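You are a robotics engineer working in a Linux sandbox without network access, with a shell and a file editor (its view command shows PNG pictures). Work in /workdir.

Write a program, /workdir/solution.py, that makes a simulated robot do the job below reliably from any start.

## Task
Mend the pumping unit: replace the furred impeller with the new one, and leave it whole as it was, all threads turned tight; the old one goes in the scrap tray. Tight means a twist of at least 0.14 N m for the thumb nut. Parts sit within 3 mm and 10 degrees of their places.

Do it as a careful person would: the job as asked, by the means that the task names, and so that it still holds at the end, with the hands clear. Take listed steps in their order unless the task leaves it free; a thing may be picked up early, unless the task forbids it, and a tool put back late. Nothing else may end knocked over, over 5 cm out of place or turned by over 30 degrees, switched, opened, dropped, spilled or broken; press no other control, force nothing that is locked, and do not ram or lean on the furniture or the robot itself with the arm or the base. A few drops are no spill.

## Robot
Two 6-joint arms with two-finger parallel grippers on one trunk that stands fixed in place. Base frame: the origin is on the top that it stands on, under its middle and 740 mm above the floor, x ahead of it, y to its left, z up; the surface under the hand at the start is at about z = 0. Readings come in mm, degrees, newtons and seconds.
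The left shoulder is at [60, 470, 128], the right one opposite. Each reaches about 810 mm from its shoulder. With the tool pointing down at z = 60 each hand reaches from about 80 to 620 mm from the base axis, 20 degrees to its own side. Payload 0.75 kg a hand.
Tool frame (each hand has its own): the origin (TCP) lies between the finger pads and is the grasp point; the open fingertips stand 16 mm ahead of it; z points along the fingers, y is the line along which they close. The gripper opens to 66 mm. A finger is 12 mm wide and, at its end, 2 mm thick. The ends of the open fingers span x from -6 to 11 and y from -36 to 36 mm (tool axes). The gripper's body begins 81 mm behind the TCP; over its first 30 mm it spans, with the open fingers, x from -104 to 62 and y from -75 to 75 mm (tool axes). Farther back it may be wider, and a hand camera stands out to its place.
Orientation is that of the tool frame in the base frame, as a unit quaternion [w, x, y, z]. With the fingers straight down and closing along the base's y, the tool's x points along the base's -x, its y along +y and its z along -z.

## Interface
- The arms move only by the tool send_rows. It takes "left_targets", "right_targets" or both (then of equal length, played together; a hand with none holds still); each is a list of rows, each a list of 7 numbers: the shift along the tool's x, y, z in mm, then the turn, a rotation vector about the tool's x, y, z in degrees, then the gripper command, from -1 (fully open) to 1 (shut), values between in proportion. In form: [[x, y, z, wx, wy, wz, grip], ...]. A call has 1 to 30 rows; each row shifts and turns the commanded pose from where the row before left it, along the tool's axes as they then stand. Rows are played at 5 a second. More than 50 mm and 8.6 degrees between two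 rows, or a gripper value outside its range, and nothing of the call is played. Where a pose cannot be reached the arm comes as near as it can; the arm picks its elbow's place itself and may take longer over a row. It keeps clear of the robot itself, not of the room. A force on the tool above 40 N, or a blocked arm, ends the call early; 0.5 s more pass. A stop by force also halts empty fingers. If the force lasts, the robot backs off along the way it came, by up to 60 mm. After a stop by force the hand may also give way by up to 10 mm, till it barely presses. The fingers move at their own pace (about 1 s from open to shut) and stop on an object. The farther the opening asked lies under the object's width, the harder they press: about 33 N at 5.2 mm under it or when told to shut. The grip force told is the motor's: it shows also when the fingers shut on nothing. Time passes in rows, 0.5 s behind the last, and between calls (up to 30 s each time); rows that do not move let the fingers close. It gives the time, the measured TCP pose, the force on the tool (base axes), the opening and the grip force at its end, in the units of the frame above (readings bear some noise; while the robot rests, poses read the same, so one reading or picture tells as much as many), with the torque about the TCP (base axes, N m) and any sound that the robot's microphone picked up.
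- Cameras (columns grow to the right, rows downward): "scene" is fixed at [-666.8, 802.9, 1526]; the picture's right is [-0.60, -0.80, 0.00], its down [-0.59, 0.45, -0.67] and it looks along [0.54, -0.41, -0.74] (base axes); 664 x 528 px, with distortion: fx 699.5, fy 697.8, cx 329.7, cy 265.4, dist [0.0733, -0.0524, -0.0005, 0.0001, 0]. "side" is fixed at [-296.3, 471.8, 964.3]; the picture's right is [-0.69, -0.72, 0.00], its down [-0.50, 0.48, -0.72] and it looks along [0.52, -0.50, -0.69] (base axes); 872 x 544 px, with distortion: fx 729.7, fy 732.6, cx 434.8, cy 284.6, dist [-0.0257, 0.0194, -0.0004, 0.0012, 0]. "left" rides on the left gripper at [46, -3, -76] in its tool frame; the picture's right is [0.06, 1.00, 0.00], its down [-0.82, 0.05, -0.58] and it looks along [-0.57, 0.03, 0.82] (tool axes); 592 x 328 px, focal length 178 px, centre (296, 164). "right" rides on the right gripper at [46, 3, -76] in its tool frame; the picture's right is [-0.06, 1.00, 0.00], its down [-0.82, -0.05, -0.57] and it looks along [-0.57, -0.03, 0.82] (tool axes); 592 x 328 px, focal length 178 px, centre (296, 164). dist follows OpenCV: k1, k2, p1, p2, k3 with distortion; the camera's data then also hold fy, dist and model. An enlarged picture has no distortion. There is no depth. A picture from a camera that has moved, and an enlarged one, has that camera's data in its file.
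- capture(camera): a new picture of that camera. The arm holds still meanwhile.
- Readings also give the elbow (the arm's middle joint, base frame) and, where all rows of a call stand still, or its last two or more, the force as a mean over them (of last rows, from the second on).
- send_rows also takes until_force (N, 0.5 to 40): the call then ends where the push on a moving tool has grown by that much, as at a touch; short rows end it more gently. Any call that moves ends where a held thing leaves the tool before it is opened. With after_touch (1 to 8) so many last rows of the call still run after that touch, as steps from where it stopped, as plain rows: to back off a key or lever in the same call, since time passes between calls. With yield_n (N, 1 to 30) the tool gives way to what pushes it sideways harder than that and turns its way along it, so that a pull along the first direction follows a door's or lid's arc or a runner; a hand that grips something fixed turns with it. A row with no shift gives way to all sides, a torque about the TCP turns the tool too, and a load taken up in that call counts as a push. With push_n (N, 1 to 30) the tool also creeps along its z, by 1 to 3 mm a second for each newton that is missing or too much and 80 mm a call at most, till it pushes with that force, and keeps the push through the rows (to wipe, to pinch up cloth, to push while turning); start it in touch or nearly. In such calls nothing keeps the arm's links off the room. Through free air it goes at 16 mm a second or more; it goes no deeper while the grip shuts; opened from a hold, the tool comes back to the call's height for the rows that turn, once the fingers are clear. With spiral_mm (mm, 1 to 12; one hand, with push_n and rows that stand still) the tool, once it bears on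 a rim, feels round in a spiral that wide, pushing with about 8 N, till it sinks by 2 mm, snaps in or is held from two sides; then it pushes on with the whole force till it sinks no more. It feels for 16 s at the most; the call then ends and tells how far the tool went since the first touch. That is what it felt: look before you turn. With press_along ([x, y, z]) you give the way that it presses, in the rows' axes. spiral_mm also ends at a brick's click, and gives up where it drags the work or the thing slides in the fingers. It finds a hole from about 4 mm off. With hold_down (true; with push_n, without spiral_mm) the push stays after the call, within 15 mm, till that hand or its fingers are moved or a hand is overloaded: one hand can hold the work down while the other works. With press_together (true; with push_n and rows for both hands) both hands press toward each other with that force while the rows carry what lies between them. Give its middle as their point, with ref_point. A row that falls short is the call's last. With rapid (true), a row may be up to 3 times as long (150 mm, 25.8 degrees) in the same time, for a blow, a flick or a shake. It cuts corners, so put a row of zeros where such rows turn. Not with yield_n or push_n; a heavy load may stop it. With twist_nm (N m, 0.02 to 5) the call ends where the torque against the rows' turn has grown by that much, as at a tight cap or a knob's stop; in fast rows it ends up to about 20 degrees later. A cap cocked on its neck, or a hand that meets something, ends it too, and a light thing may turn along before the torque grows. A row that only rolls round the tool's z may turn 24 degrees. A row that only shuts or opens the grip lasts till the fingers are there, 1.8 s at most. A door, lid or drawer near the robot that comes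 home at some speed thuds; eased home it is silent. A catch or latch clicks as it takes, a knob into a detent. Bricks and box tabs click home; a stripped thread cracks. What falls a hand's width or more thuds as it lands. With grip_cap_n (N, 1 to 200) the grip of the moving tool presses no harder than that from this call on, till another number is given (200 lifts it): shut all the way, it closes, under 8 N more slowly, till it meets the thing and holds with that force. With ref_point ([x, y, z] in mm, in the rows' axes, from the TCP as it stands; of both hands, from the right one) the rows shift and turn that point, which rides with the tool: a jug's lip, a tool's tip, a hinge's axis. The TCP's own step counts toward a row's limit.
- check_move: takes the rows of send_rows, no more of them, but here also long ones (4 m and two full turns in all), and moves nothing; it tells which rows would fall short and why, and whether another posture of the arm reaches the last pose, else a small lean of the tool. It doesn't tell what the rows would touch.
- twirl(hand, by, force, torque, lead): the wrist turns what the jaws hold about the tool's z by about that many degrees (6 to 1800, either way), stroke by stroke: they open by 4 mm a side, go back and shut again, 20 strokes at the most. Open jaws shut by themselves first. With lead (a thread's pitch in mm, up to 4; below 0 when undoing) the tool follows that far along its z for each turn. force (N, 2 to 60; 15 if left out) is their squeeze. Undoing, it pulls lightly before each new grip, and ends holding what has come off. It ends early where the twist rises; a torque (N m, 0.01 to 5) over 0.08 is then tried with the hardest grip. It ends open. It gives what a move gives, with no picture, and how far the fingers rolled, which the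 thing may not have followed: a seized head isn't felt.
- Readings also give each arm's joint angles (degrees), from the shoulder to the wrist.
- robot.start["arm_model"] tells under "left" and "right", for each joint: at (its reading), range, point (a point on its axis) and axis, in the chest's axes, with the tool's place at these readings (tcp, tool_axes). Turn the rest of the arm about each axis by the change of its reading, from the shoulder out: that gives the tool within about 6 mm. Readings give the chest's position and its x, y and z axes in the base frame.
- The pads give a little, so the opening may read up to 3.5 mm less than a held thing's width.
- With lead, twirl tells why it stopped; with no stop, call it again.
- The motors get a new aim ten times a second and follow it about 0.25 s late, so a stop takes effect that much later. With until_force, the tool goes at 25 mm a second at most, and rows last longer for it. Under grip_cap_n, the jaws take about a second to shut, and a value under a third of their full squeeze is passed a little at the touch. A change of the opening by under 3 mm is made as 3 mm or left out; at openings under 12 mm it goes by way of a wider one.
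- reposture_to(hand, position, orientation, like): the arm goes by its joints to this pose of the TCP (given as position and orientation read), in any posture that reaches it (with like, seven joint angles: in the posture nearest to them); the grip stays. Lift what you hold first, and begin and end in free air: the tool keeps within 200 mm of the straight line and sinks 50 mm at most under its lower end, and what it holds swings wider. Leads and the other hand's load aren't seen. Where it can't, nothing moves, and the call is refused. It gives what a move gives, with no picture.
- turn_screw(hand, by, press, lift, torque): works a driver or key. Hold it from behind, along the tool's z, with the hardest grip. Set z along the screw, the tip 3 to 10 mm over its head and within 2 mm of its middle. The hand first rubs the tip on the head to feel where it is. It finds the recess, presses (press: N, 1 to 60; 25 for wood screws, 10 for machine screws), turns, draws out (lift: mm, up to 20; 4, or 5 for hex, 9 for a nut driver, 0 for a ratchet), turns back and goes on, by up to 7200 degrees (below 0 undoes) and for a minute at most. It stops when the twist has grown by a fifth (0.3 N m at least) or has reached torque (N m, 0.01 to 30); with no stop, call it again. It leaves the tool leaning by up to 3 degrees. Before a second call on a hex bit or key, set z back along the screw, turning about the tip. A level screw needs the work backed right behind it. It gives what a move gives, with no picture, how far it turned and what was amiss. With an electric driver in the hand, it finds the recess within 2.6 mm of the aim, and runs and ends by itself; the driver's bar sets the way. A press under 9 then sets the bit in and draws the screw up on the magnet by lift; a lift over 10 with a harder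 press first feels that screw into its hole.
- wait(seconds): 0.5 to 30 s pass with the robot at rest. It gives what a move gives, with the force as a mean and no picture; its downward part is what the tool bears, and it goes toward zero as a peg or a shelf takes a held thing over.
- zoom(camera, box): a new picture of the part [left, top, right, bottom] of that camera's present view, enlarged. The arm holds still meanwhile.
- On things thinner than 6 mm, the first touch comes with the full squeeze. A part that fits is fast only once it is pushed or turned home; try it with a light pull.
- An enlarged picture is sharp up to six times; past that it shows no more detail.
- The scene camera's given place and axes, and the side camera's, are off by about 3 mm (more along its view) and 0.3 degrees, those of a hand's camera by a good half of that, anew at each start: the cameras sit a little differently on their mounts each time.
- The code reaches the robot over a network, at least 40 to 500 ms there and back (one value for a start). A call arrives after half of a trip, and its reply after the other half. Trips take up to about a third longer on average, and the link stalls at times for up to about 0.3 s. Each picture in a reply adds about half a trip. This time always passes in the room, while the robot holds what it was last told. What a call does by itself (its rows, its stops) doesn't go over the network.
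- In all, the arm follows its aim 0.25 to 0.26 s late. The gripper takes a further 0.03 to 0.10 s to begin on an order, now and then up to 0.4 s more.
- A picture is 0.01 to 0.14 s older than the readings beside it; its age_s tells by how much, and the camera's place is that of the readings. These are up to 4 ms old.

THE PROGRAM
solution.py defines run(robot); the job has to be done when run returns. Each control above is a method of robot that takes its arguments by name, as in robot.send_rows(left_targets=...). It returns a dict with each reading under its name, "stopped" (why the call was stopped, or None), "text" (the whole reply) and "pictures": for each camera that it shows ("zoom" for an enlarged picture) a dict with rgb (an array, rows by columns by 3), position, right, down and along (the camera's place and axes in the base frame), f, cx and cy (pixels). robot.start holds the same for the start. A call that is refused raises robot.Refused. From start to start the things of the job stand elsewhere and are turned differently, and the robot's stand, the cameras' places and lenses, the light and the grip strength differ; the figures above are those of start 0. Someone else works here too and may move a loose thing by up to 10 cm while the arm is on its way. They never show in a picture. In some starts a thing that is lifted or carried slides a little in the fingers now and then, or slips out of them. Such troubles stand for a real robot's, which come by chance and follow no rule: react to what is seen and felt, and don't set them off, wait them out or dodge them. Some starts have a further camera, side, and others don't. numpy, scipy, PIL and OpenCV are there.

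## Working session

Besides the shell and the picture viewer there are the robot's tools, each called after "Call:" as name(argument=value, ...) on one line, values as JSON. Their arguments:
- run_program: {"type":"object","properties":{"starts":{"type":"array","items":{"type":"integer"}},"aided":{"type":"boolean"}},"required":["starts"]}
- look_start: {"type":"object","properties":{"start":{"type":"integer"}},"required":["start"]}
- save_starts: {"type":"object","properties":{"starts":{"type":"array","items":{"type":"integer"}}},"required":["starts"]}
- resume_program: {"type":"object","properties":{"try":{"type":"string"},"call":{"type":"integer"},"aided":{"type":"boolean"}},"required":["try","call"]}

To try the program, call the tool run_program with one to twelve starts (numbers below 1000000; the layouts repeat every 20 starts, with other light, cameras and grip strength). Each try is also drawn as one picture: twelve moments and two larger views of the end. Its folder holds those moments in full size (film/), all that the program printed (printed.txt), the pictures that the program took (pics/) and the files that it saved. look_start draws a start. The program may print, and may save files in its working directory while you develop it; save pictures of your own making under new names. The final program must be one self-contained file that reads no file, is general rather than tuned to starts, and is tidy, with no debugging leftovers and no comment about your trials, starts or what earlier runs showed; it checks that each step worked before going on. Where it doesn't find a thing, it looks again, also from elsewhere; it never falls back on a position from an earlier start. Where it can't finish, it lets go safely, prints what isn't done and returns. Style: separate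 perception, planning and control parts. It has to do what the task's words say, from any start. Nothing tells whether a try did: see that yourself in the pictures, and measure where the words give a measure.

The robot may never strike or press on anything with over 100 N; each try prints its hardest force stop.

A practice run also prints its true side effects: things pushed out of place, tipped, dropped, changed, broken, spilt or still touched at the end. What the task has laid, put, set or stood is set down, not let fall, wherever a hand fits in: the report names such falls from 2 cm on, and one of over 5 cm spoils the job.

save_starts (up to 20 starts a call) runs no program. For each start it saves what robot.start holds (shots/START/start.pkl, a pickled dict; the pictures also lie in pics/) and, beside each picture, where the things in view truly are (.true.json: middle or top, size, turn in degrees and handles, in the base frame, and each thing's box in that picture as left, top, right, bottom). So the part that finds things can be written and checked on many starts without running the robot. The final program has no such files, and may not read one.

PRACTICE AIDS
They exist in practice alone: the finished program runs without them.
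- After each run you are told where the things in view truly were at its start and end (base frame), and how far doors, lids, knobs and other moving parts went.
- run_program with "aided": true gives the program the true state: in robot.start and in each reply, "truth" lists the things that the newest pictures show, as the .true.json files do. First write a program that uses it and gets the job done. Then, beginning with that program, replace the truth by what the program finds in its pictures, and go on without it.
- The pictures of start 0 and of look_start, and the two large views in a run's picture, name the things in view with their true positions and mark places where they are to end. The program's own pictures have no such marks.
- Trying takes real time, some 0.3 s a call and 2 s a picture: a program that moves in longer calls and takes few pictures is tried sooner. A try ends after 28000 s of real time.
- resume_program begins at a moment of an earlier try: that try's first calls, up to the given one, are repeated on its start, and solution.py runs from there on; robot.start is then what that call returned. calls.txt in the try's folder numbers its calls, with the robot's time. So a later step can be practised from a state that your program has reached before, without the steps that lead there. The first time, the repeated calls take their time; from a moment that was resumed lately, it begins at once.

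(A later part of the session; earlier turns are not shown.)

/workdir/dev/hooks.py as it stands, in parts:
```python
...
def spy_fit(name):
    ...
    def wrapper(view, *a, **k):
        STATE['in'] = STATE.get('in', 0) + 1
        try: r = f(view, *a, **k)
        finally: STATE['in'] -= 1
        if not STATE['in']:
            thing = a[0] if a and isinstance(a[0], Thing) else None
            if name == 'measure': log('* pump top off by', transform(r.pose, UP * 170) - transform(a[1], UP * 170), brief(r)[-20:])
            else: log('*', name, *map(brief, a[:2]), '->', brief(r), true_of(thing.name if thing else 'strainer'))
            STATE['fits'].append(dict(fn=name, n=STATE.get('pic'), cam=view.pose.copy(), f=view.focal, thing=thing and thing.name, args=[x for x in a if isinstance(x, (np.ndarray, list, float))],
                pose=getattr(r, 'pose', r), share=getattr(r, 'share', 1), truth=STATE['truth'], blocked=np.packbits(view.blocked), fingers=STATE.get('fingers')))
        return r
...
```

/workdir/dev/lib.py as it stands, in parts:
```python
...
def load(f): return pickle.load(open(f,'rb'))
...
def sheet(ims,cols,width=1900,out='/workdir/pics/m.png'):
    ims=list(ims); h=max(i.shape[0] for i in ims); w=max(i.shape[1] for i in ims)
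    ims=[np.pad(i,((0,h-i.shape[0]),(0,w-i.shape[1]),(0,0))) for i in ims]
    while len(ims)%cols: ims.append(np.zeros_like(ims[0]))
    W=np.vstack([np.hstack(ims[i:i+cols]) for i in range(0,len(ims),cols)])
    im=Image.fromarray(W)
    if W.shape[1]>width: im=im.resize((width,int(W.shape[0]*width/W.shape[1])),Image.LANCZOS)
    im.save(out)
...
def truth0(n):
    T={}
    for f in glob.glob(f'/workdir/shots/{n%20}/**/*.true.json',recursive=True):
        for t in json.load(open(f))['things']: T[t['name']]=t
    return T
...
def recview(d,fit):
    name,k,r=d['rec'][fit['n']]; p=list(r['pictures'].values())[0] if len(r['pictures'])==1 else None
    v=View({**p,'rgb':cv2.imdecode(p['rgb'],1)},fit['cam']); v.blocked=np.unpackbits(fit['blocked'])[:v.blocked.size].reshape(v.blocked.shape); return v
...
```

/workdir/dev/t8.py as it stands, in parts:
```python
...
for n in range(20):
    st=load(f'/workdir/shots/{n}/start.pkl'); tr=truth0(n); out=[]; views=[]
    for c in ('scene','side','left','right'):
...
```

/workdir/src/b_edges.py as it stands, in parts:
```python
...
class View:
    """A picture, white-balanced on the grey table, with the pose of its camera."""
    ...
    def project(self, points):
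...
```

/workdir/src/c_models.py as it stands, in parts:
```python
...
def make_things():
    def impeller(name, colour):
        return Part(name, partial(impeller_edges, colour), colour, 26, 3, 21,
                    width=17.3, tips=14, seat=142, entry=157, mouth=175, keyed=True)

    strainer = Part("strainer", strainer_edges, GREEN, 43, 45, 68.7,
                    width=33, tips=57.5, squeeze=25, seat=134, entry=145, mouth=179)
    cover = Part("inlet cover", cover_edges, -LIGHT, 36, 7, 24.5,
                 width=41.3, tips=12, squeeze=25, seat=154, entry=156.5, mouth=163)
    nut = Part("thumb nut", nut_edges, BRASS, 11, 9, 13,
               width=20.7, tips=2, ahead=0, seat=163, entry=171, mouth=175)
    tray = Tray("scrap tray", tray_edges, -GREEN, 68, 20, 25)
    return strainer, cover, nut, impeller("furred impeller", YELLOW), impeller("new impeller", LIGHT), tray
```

View /workdir/pics/m.png

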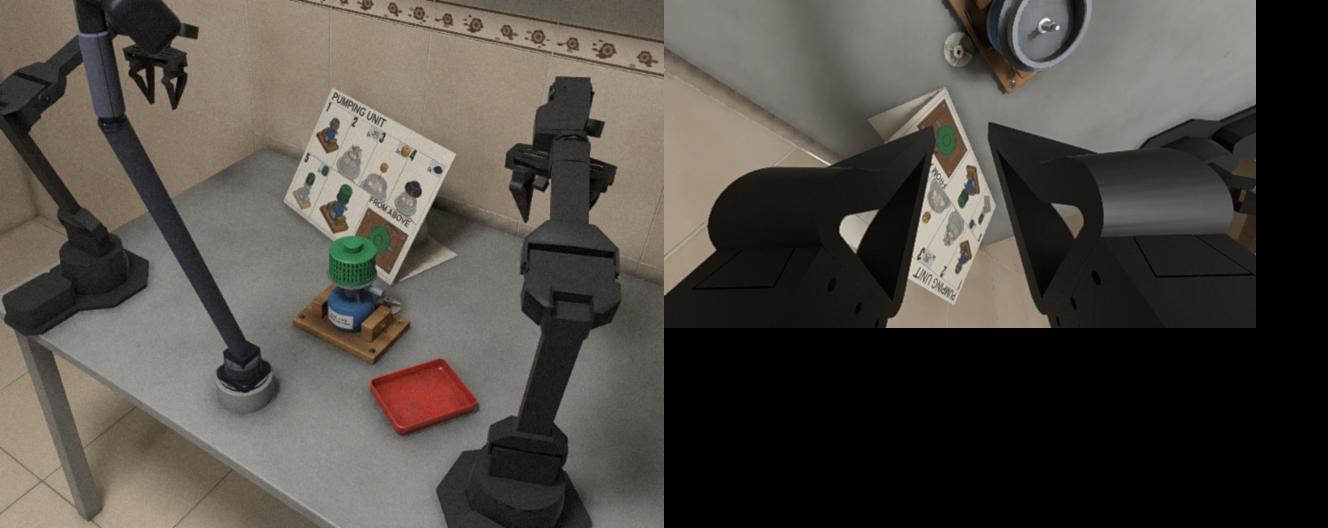

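```bash
cd /workdir/dev && cat > t20.py <<'E'
from lib import *
ims=[]
for n in range(20):
    T=truth0(n); g=lambda k:T.get(k,{})
    p=g('strainer').get('centre'); i=g('new impeller').get('centre'); l=g('leaflet')
    print(n,'pump',p and p[:2],'imp',i and i[:2],g('new impeller').get('yaw'),'d',p and i and round(np.hypot(p[0]-i[0],p[1]-i[1])),'tray',g('scrap tray').get('centre',[0,0])[:2],'leaf',l.get('centre',[0,0])[:2],l.get('yaw'),l.get('size'))
    s=load(f'/workdir/shots/{n}/start.pkl'); v=View(s['pictures']['scene'])
    X,Y=np.meshgrid(np.arange(650,-50,-2.),np.arange(560,-440,-2.),indexing='ij')
    im=cv2.remap(v.raw,v.project(np.stack([X,Y,0*X],-1)).astype(np.float32),None,cv2.INTER_LINEAR); im=np.clip(im*(190/np.percentile(im,90)),0,255).astype(np.uint8)
    cv2.putText(im,str(n),(4,24),0,.9,(0,255,255),2); ims.append(im)
sheet(ims,4)
E
python3 t20.py
```

```text
0 pump [250.0, 0.0] imp [332.0, -177.0] -7.0 d 195 tray [282.0, -312.0] leaf [431.0, 332.0] -85.0 [420.0, 193.0, 265.0]
1 pump [250.0, 100.0] imp [271.0, 243.0] -50.0 d 145 tray [0, 0] leaf [495.0, 480.0] -75.0 [420.0, 193.0, 265.0]
2 pump [200.0, 50.0] imp [94.0, -108.0] -62.0 d 190 tray [264.0, -276.0] leaf [516.0, 339.0] -97.0 [420.0, 193.0, 265.0]
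3 pump [200.0, 100.0] imp [136.0, -87.0] 81.0 d 198 tray [318.0, -160.0] leaf [446.0, 476.0] -101.0 [420.0, 193.0, 265.0]
4 pump [200.0, 100.0] imp [258.0, -75.0] -55.0 d 184 tray [281.0, -236.0] leaf [404.0, 398.0] -88.0 [420.0, 193.0, 265.0]
5 pump [150.0, 50.0] imp [286.0, 6.0] 38.0 d 143 tray [69.0, -218.0] leaf [453.0, 352.0] -97.0 [420.0, 193.0, 265.0]
6 pump [300.0, 100.0] imp [183.0, 89.0] 50.0 d 118 tray [313.0, -129.0] leaf [0, 0] None None
7 pump [300.0, 50.0] imp [155.0, 48.0] 123.0 d 145 tray [375.0, -221.0] leaf [487.0, 462.0] -84.0 [420.0, 193.0, 265.0]
8 pump [200.0, 0.0] imp [118.0, -172.0] -97.0 d 191 tray [233.0, -327.0] leaf [416.0, 348.0] -82.0 [420.0, 193.0, 265.0]
9 pump [300.0, 100.0] imp [187.0, -16.0] -19.0 d 162 tray [322.0, -190.0] leaf [489.0, 454.0] -95.0 [420.0, 193.0, 265.0]
10 pump [200.0, 100.0] imp [283.0, -71.0] -70.0 d 190 tray [99.0, -193.0] leaf [524.0, 327.0] -99.0 [420.0, 193.0, 265.0]
11 pump [200.0, 100.0] imp [153.0, -71.0] -135.0 d 177 tray [205.0, -198.0] leaf [461.0, 378.0] -90.0 [420.0, 193.0, 265.0]
12 pump [150.0, 0.0] imp [140.0, -221.0] -125.0 d 221 tray [289.0, -251.0] leaf [424.0, 301.0] -89.0 [420.0, 193.0, 265.0]
13 pump [250.0, -50.0] imp [345.0, -74.0] 129.0 d 98 tray [164.0, -258.0] leaf [0, 0] None None
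14 pump [250.0, 0.0] imp [81.0, -151.0] -93.0 d 227 tray [328.0, -334.0] leaf [0, 0] None None
15 pump [300.0, 100.0] imp [143.0, -32.0] -115.0 d 205 tray [225.0, -186.0] leaf [506.0, 315.0] -81.0 [420.0, 193.0, 265.0]
16 pump [150.0, 50.0] imp [216.0, -93.0] -138.0 d 157 tray [79.0, -266.0] leaf [456.0, 231.0] -101.0 [420.0, 193.0, 265.0]
17 pump [300.0, 50.0] imp [236.0, -114.0] -34.0 d 176 tray [392.0, -151.0] leaf [493.0, 420.0] -105.0 [420.0, 193.0, 265.0]
18 pump [250.0, 0.0] imp [212.0, -176.0] -13.0 d 180 tray [304.0, -290.0] leaf [439.0, 155.0] -89.0 [420.0, 193.0, 265.0]
19 pump [200.0, 100.0] imp [267.0, -39.0] 128.0 d 154 tray [301.0, -166.0] leaf [0, 0] None None
```

View /workdir/pics/m.png

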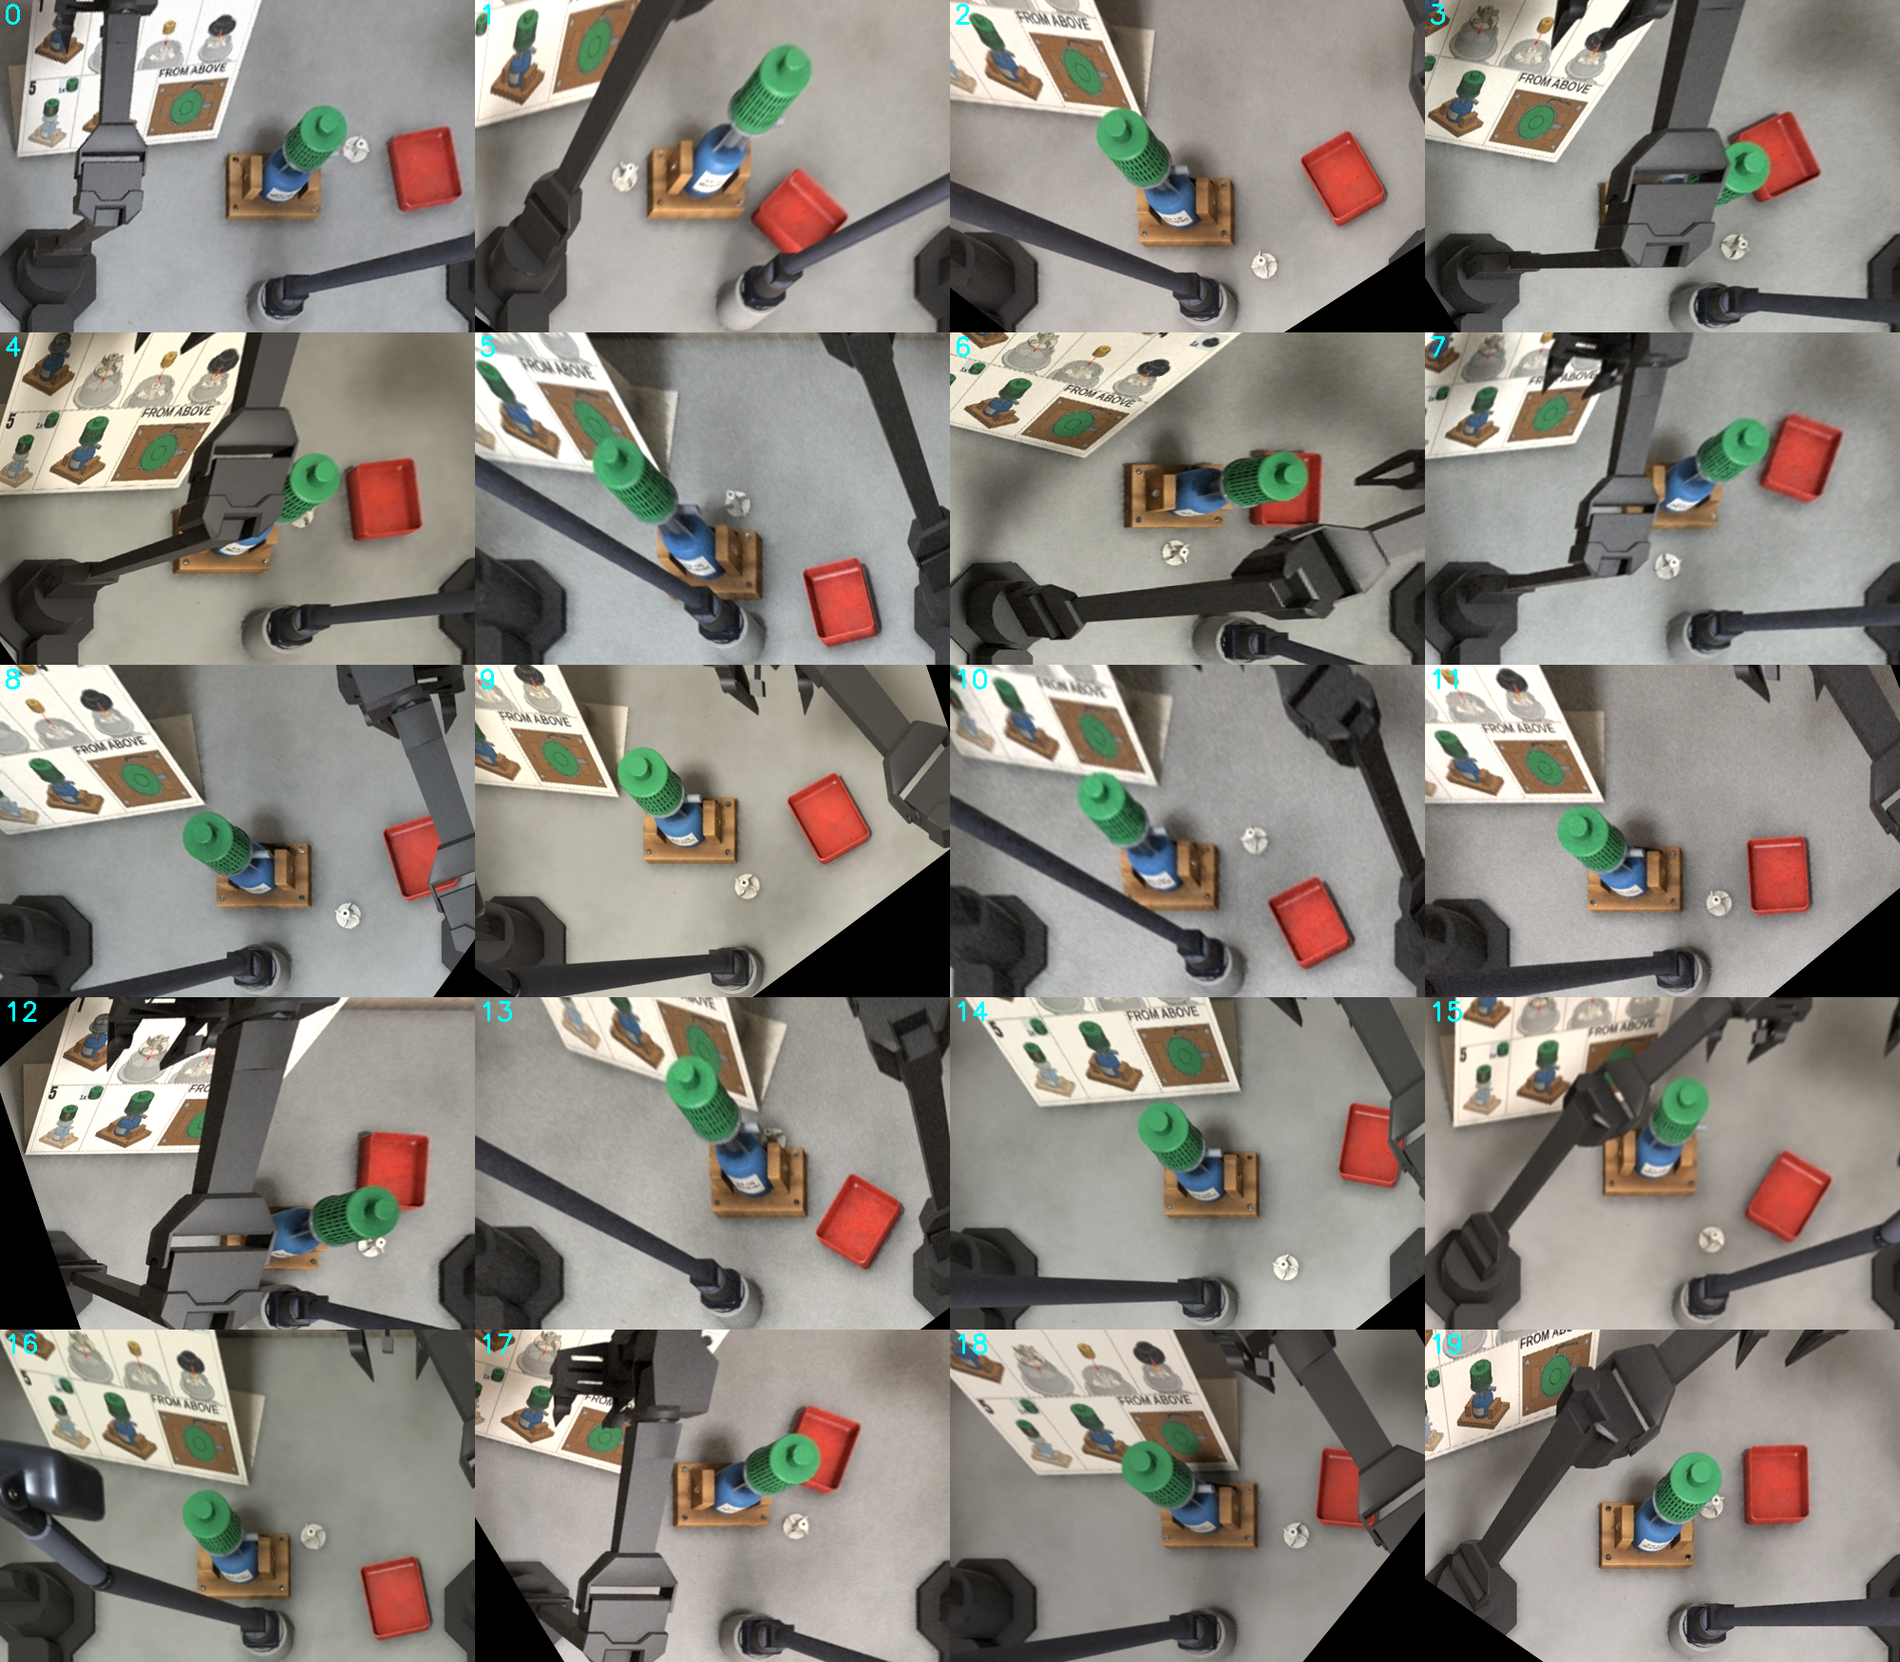

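```bash
cd /workdir; wc -l src/*; cat dev/build.sh; cat src/a_geometry.py
```

```text
  204 src/a_geometry.py
  282 src/b_edges.py
  177 src/c_models.py
  140 src/d_finding.py
  133 src/e_planning.py
  229 src/f_control.py
  488 src/g_job.py
 1653 total
#!/bin/bash
cd /workdir; cat src/*.py > solution.py; [ "$1" = dev ] && cat dev/hooks.py $2 >> solution.py; python3 -m py_compile solution.py && wc -l solution.py
"""Replaces the furred impeller of the pumping unit.

The arm nearer to the pump takes off the strainer, the inlet cover, the thumb nut and the old
impeller, and builds the pump up again with the new impeller. The other arm fetches and carries
what lies too far away. The hands' cameras measure the pump, the parts and the arms' own errors.
"""

import copy
import itertools
from dataclasses import dataclass
from functools import partial
from typing import Callable

import cv2
import numpy as np
from scipy import ndimage
from scipy.optimize import least_squares
from scipy.spatial.transform import Rotation


# ----------------------------------------------------------------------------
# Geometry (mm, degrees, newtons; a pose is a 4 x 4 matrix)
# ----------------------------------------------------------------------------

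UP = np.array([0.0, 0.0, 1.0])


def rotation(vector):
    return cv2.Rodrigues(np.radians(np.asarray(vector, float)))[0]


def rotation_vector(matrix):
    return Rotation.from_matrix(matrix[:3, :3]).as_rotvec(degrees=True)


def make_pose(position=(0, 0, 0), matrix=None):
    pose = np.eye(4)
    pose[:3, 3] = position
    if matrix is not None:
        pose[:3, :3] = matrix
    return pose


def pose_from_axes(position, axes):
    return make_pose(position, Rotation.from_matrix(np.array(axes, float).T).as_matrix())


def upright(position, yaw=0.0):
    return make_pose(position, rotation(UP * yaw))


def pointing_down(position, yaw=0.0):
    return make_pose(position, rotation(UP * yaw) @ np.diag([-1.0, 1.0, -1.0]))


def shifted(pose, shift):
    return make_pose(pose[:3, 3] + shift, pose[:3, :3])


def at_height(pose, height):
    return shifted(pose, UP * (height - pose[2, 3]))


def turned(pose, vector):
    """The pose turned about its own origin by a rotation vector in base axes."""
    return make_pose(pose[:3, 3], rotation(vector) @ pose[:3, :3])


def nudged(pose, change, pivot=0.0):
    """The pose shifted along its own axes, and turned about its point at the height `pivot`."""
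    turn = rotation(change[3:])
    return pose @ make_pose(np.add(change[:3], pivot * (UP - turn[:, 2])), turn)


def inverse(pose):
    return make_pose(-pose[:3, :3].T @ pose[:3, 3], pose[:3, :3].T)


def transform(pose, points):
    return np.asarray(points, float) @ pose[:3, :3].T + pose[:3, 3]


def difference(goal, pose):
    """Shift and turn, in base axes, that take pose to goal."""
    return np.r_[goal[:3, 3] - pose[:3, 3], rotation_vector(goal[:3, :3] @ pose[:3, :3].T)]


def yaw_of(pose):
    """Yaw of an upright part or of a tool that points down."""
    return np.degrees(np.arctan2(-pose[0, 1], pose[1, 1]))


def tilt_of(pose):
    return np.degrees(np.arccos(min(1.0, abs(pose[2, 2]))))


def wrap(angle, period=360.0):
    return (angle + period / 2) % period - period / 2


def heading(angle):
    return np.array([np.cos(np.radians(angle)), np.sin(np.radians(angle)), 0.0])


def bearing(start, end):
    return np.degrees(np.arctan2(end[1] - start[1], end[0] - start[0]))


def level_distance(points, point):
    return np.linalg.norm(np.asarray(points)[..., :2] - point[:2], axis=-1)


def steps_within(span, step):
    return np.arange(-int(span / step), int(span / step) + 1) * step


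def level_grid(xs, ys):
    return np.stack(np.meshgrid(xs, ys, [0.0], indexing="ij"), -1)[:, :, 0]


class Kinematics:
    """One arm: waist, shoulder, elbow, forearm roll, wrist pitch, wrist roll.

    In both arms the waist counts anticlockwise and the wrist roll clockwise, seen from above.
    """

    JOINTS = [0, 1, 3, 4, 5, 6]

    def __init__(self, model, chest):
        self.tool = chest @ pose_from_axes(model["tcp"], model["tool_axes"])
        self.points = transform(chest, model["point"])[self.JOINTS]
        axes = np.array(model["axis"], float)[self.JOINTS] @ chest[:3, :3].T
        signs = np.sign([axes[0] @ UP, 1, 1, 1, 1, axes[5] @ self.tool[:3, 2]])
        self.axes = axes * (signs / np.linalg.norm(axes, axis=1))[:, None]
        self.zero = np.array(model["at"], float)[self.JOINTS] * signs
        self.range = np.sort(np.array(model["range"], float)[self.JOINTS] * signs[:, None])
        self.shoulder, elbow, wrist = self.points[[1, 2, 4]]
        self.hand_length = np.linalg.norm(self.tool[:3, 3] - wrist)
        self.stretch = np.linalg.norm(elbow - self.shoulder) + np.linalg.norm(wrist - elbow)

    def corrected(self, shift, offsets=0.0):
        """The same arm, standing elsewhere by `shift`, with joints that read less by `offsets`."""
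        other = copy.copy(self)
        other.zero, other.tool = self.zero - offsets, shifted(self.tool, shift)
        other.points, other.shoulder = self.points + shift, self.shoulder + shift
        return other

    def chain(self, joints):
        """The tool's pose, and a point on each joint's axis and its direction."""
        link, points, axes = np.eye(4), [], []
        for point, axis, angle in zip(self.points, self.axes, joints - self.zero):
            points.append(transform(link, point))
            axes.append(link[:3, :3] @ axis)
            turn = rotation(axis * angle)
            link = link @ make_pose(point - turn @ point, turn)
        return link @ self.tool, np.array(points), np.array(axes)

    def forward(self, joints):
        return self.chain(joints)[0]

    def jacobian(self, joints):
        """Tool shift (mm) and turn (degrees) for each degree of each joint."""
        pose, points, axes = self.chain(joints)
        return np.vstack([np.radians(np.cross(axes, pose[:3, 3] - points).T), axes.T])

    def solve(self, pose, seed):
        joints = np.array(seed, float)
        for _ in range(40):
            error = difference(pose, self.forward(joints))
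            if np.abs(error).max() < 1e-3:
                break
            step = np.linalg.lstsq(self.jacobian(joints), error, rcond=1e-6)[0]
            joints += step / max(1.0, np.abs(step[:5]).max() / 20)
        return np.r_[joints[:5], wrap(joints[5])]

    def reaching(self, pose):
        """The joints, elbow up, for a tool that points about down; None if there are none."""
        if self.spare_reach(pose) < 3:
            return None
        waist = self.outward_yaw(pose[:3, 3])
        joints = self.solve(pose, [waist, 10, 90, 0, 80, wrap(waist - yaw_of(pose))])
        inside = np.all((joints > self.range[:, 0] + 8) & (joints < self.range[:, 1] - 8))
        return joints if inside and np.abs(difference(pose, self.forward(joints))).max() < 0.1 else None

    def wrist(self, pose):
        return pose[:3, 3] - pose[:3, 2] * self.hand_length

    def spare_reach(self, pose):
        return self.stretch - np.linalg.norm(self.wrist(pose) - self.shoulder)

    def outward_yaw(self, point):
        """The tool's yaw above this point with the wrist not rolled."""
        return bearing(self.shoulder, point)

    def within_reach(self, pose, spare=7.0):
        """The pose, with the tool leaning outward if it is too far away otherwise."""
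        outward = (pose[:3, 3] - self.shoulder) * [1, 1, 0]
        axis = np.cross(outward, UP) / np.linalg.norm(outward)
        for _ in range(90):
            missing = spare - self.spare_reach(pose)
            if missing < 0.05:
                break
            pose = turned(pose, axis * min(1.0, missing / 3.5))
        return pose
```

```bash
cd /workdir; cat src/f_control.py
```

```text
# ----------------------------------------------------------------------------
# Control: one arm with its gripper and camera
# ----------------------------------------------------------------------------

TRAVEL_CLEARANCE = 215.0


class Trouble(Exception):
    """A step didn't work."""


class Arm:
    """Poses are true ones, as far as `model` is calibrated.

    The joints are soft and have friction, so the arm keeps track of their `aim` and lets it lead.
    """

    USUAL_LEAD = np.array([0.1, 0.8, 0.33, 0.1, 0.11, 0.1])  # degrees by which a moving joint trails
    GIVE = np.array([0, 0.58, 0.32, 0, 0.54, 0])  # degrees for each N m within the friction
    LOADED_GIVE = np.array([1.3, 0.25, 0.22, 0.7, 1.2, 5.0])  # and beyond it
    TORQUE_BIAS = np.array([0, -0.45, -0.15, 0, 0, 0])

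    def __init__(self, robot, side):
        start = robot.start
        self.robot, self.side = robot, side
        chest = pose_from_axes(start["chest position"], start["chest axes"])
        self.nominal = self.model = Kinematics(start["arm_model"][side], chest)
        self.aim, self.grip = self.nominal.zero, -1.0
        self.lead = self.USUAL_LEAD
        self.held = self.hold = None  # a part, and its pose in the tool frame
        self.read(start)
        self.aim = self.joints
        self.estimate_aim()
        picture = start["pictures"][side]
        self.camera = View(picture, inverse(self.nominal.forward(self.joints)) @ camera_pose(picture))
        self.mount = measure_mount(self.camera, self.opening)

    # Senses

    def read(self, reply):
        def reading(name):
            return np.array(reply[f"{self.side}_{name}"], float)

        turn = Rotation.from_quat(np.roll(reading("orientation"), -1)).as_matrix()
        self.joints = self.nominal.solve(make_pose(reading("position"), turn), self.aim)
        self.force = reading("mean force" if f"{self.side}_mean force" in reply else "contact_force")
        self.torque, self.opening = reading("ft_torque"), float(reading("opening"))

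    @property
    def pose(self):
        return self.model.forward(self.joints)

    @property
    def twist(self):
        """The torque with which the wrist tightens."""
        return -self.torque @ self.nominal.forward(self.joints)[:3, 2]

    @property
    def held_pose(self):
        return self.pose @ self.hold

    def release(self):
        """Notes where the held part leaves the hand, and returns it."""
        part, pose = self.held, self.held_pose
        self.held, part.pose = None, upright(pose[:3, 3], yaw_of(pose))
        return part

    def joint_torques(self):
        slopes = self.nominal.jacobian(self.joints)
        moment = self.torque - np.cross(self.nominal.forward(self.joints)[:3, 2] * self.nominal.hand_length / 1000, self.force)
        return -np.degrees(slopes[:3].T @ self.force) / 1000 - slopes[3:].T @ moment - self.TORQUE_BIAS

    def look(self, around=None, margin=10.0):
        """A view from the hand's camera, enlarged about these points if there are any."""
        self.camera.pose = self.pose @ self.mount
        if around is None:
            picture = self.robot.capture(camera=self.side)["pictures"][self.side]
        else:
            picture = self.robot.zoom(camera=self.side, box=self.camera.box_around(around, margin))["pictures"]["zoom"]
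        view = View(picture, self.camera.pose)
        for side in (1, -1):
            view.block(transform(self.pose, finger_bulk(self.opening, side)), 0.01)
        return view

    # Rows

    def send(self, rows, **options):
        """Plays rows of shifts and turns; tells whether a stop cut them short."""
        for some in np.array_split(np.array(rows, float), (len(rows) + 29) // 30):
            aim = self.nominal.forward(self.aim)
            for row in some:
                aim = nudged(aim, row)
            self.aim = self.nominal.solve(aim, self.aim)
            targets = [[*row, self.grip] for row in some.tolist()]
            reply = self.robot.send_rows(**{f"{self.side}_targets": targets}, **options)
            self.read(reply)
            if reply["stopped"]:
                self.read(self.robot.wait(seconds=0.5))
                self.aim = self.joints
            if self.held and self.opening < self.held.width / 2:
                part = self.release()
                part.lost = True
                raise Trouble(f"the {part.name} slipped out of the fingers")
            if reply["stopped"]:
                return True
        return False

    def play(self, aims, pause=4):
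        rows, last = [], self.aim
        for aim in aims:
            whole = difference(self.nominal.forward(aim), self.nominal.forward(last))
            count = int(max(np.linalg.norm(whole[:3]) / 42, np.linalg.norm(whole[3:]) / 8)) + 1
            poses = [self.nominal.forward(joints) for joints in np.linspace(last, aim, count + 1)]
            steps = [inverse(start) @ end for start, end in zip(poses, poses[1:])]
            rows += [[*step[:3, 3], *rotation_vector(step)] for step in steps]
            last = aim
        return self.send(rows + [np.zeros(6)] * pause)

    def estimate_aim(self, trust=1.0):
        """In free air the motors' torques tell how far the aim leads."""
        tracked = np.clip(self.aim - self.joints, -self.lead, self.lead)
        felt = self.joints + np.where(self.GIVE > 0, self.GIVE * self.joint_torques(), tracked)
        self.aim = self.aim + trust * (felt - self.aim)

    # Moves in free air

    def path_to(self, goal, step):
        """Joints along a straight line, with the wrist rolling the way that its range allows."""
        start, goal = self.pose, self.model.within_reach(goal)
        shift, tilt = goal[:3, 3] - start[:3, 3], np.degrees(np.cross(start[:3, 2], goal[:3, 2]))
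        travel = self.model.solve(goal, self.joints) - self.joints
        turn = abs(travel[5] - travel[0]) + np.linalg.norm(tilt)
        path = [self.joints]
        for share in np.linspace(0, 1, int(max(np.linalg.norm(shift) / step, turn / 7, 1)) + 2)[1:]:
            pose = self.model.within_reach(turned(shifted(start, shift * share), tilt * share))
            path.append(np.r_[self.model.solve(pose, path[-1])[:5], self.joints[5] + travel[5] * share])

    def move(self, goal, step=36.0, touching=False):
        """Goes straight to the goal by `step` mm a row."""
        path = self.path_to(goal, step)
        lead, aims = self.aim - self.joints, []
        for before, joints in zip(path, path[1:]):
            lead = np.clip(lead + 4 * (joints - before), -self.lead, self.lead)
            aims.append(joints + lead)
        if self.play(aims):
            raise Trouble("the arm met something on its way")
        if not touching:
            self.estimate_aim()
            trailed = (self.GIVE > 0) & (np.abs(path[-1] - path[len(path) // 2]) > 1)
            lead = np.clip(np.abs(self.aim - self.joints), 0.4 * self.USUAL_LEAD, 2 * self.USUAL_LEAD)
            self.lead = np.where(trailed, 0.4 * self.lead + 0.6 * lead, self.lead)

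    def travel(self, goal):
        """Up, across above everything near the pump, and down."""
        hang = max(FINGERTIP, self.hold[2, 3]) if self.held else FINGERTIP
        height = TRAVEL_CLEARANCE + hang
        if level_distance(self.pose[:3, 3], goal[:3, 3]) > 20 or self.pose[2, 3] < PUMP_TOP:
            if self.pose[2, 3] < height - 5:
                self.move(at_height(self.pose, height))
            if goal[2, 3] < height - 5:
                self.move(at_height(goal, height))
        if np.abs(difference(goal, self.pose)).max() > 3:
            self.move(goal)

    def is_at(self, goal, tolerance):
        miss = (goal - self.pose)[:3, 3]
        return np.hypot(*miss[:2]) < tolerance and abs(miss[2]) < 1.3

    def settle(self, goal, tolerance):
        """Closes in on the goal without the shoulder, which has the most friction."""
        for _ in range(8):
            miss = (goal - self.pose)[:3, 3]
            miss[2] *= abs(miss[2]) > 1
            step = np.zeros(6)
            step[[0, 2, 4]] = np.linalg.solve(self.model.jacobian(self.joints)[:3, [0, 2, 4]], miss)
            step[2] *= miss[2] != 0
            self.play([self.joints + 0.85 * step + np.clip(3 * step, -self.lead, self.lead)], pause=3)
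            self.estimate_aim(0.5)
            if self.is_at(goal, tolerance):
                return

    def come_down(self, goal, tolerance=1.0):
        if self.pose[2, 3] > goal[2, 3] + 5:
            self.move(shifted(goal, UP * 2), step=6)
            self.settle(goal, tolerance)
        elif not self.is_at(goal, tolerance):
            self.settle(goal, tolerance)

    # Moves in touch

    def set_opening(self, opening):
        if self.grip != 1 - 2 * opening / FULL_OPENING:
            self.grip = 1 - 2 * opening / FULL_OPENING
            self.send([np.zeros(6)])

    def shut(self, force=200):
        self.grip = 1.0
        self.send([np.zeros(6)], grip_cap_n=force)
        self.send([np.zeros(6)] * 3)

    def relax(self):
        """Takes the load off the joints."""
        self.play(np.linspace(self.aim, self.joints, 3)[1:], pause=2)

    def roll(self, angle, step=24.0, advance=0.0, **options):
        count = int(abs(angle) / step) + 1
        return self.send([np.array([0, 0, advance, 0, 0, angle]) / count] * count + [np.zeros(6)] * 2, **options)

    def strain(self, goal, limit, rise):
        """Pulls or pushes along the goal's upright axis, harder by `rise` newtons a step, up to `limit`.

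        Tells whether the tool has got to the goal's height.
        """
        sign, moved = np.sign(goal[2, 3] - self.pose[2, 3]), 0.0
        for _ in range(45):
            height, slopes = self.pose[2, 3], self.model.jacobian(self.joints)
            harder = rise * np.degrees(slopes[2]) / 1000 * self.LOADED_GIVE
            along = moved * np.linalg.solve(slopes, [0, 0, 1, 0, 0, 0])
            back_in_line = 0.6 * (self.model.solve(at_height(goal, height), self.joints) - self.joints)
            stopped = self.play([self.aim + sign * (harder + along) + back_in_line])
            moved = np.clip(sign * (self.pose[2, 3] - height), 0, 2)
            if sign * (self.pose[2, 3] - goal[2, 3]) > 0:
                return True
            if stopped or (-sign * self.force[2] > limit and moved < 0.3):
                break
        return False
```

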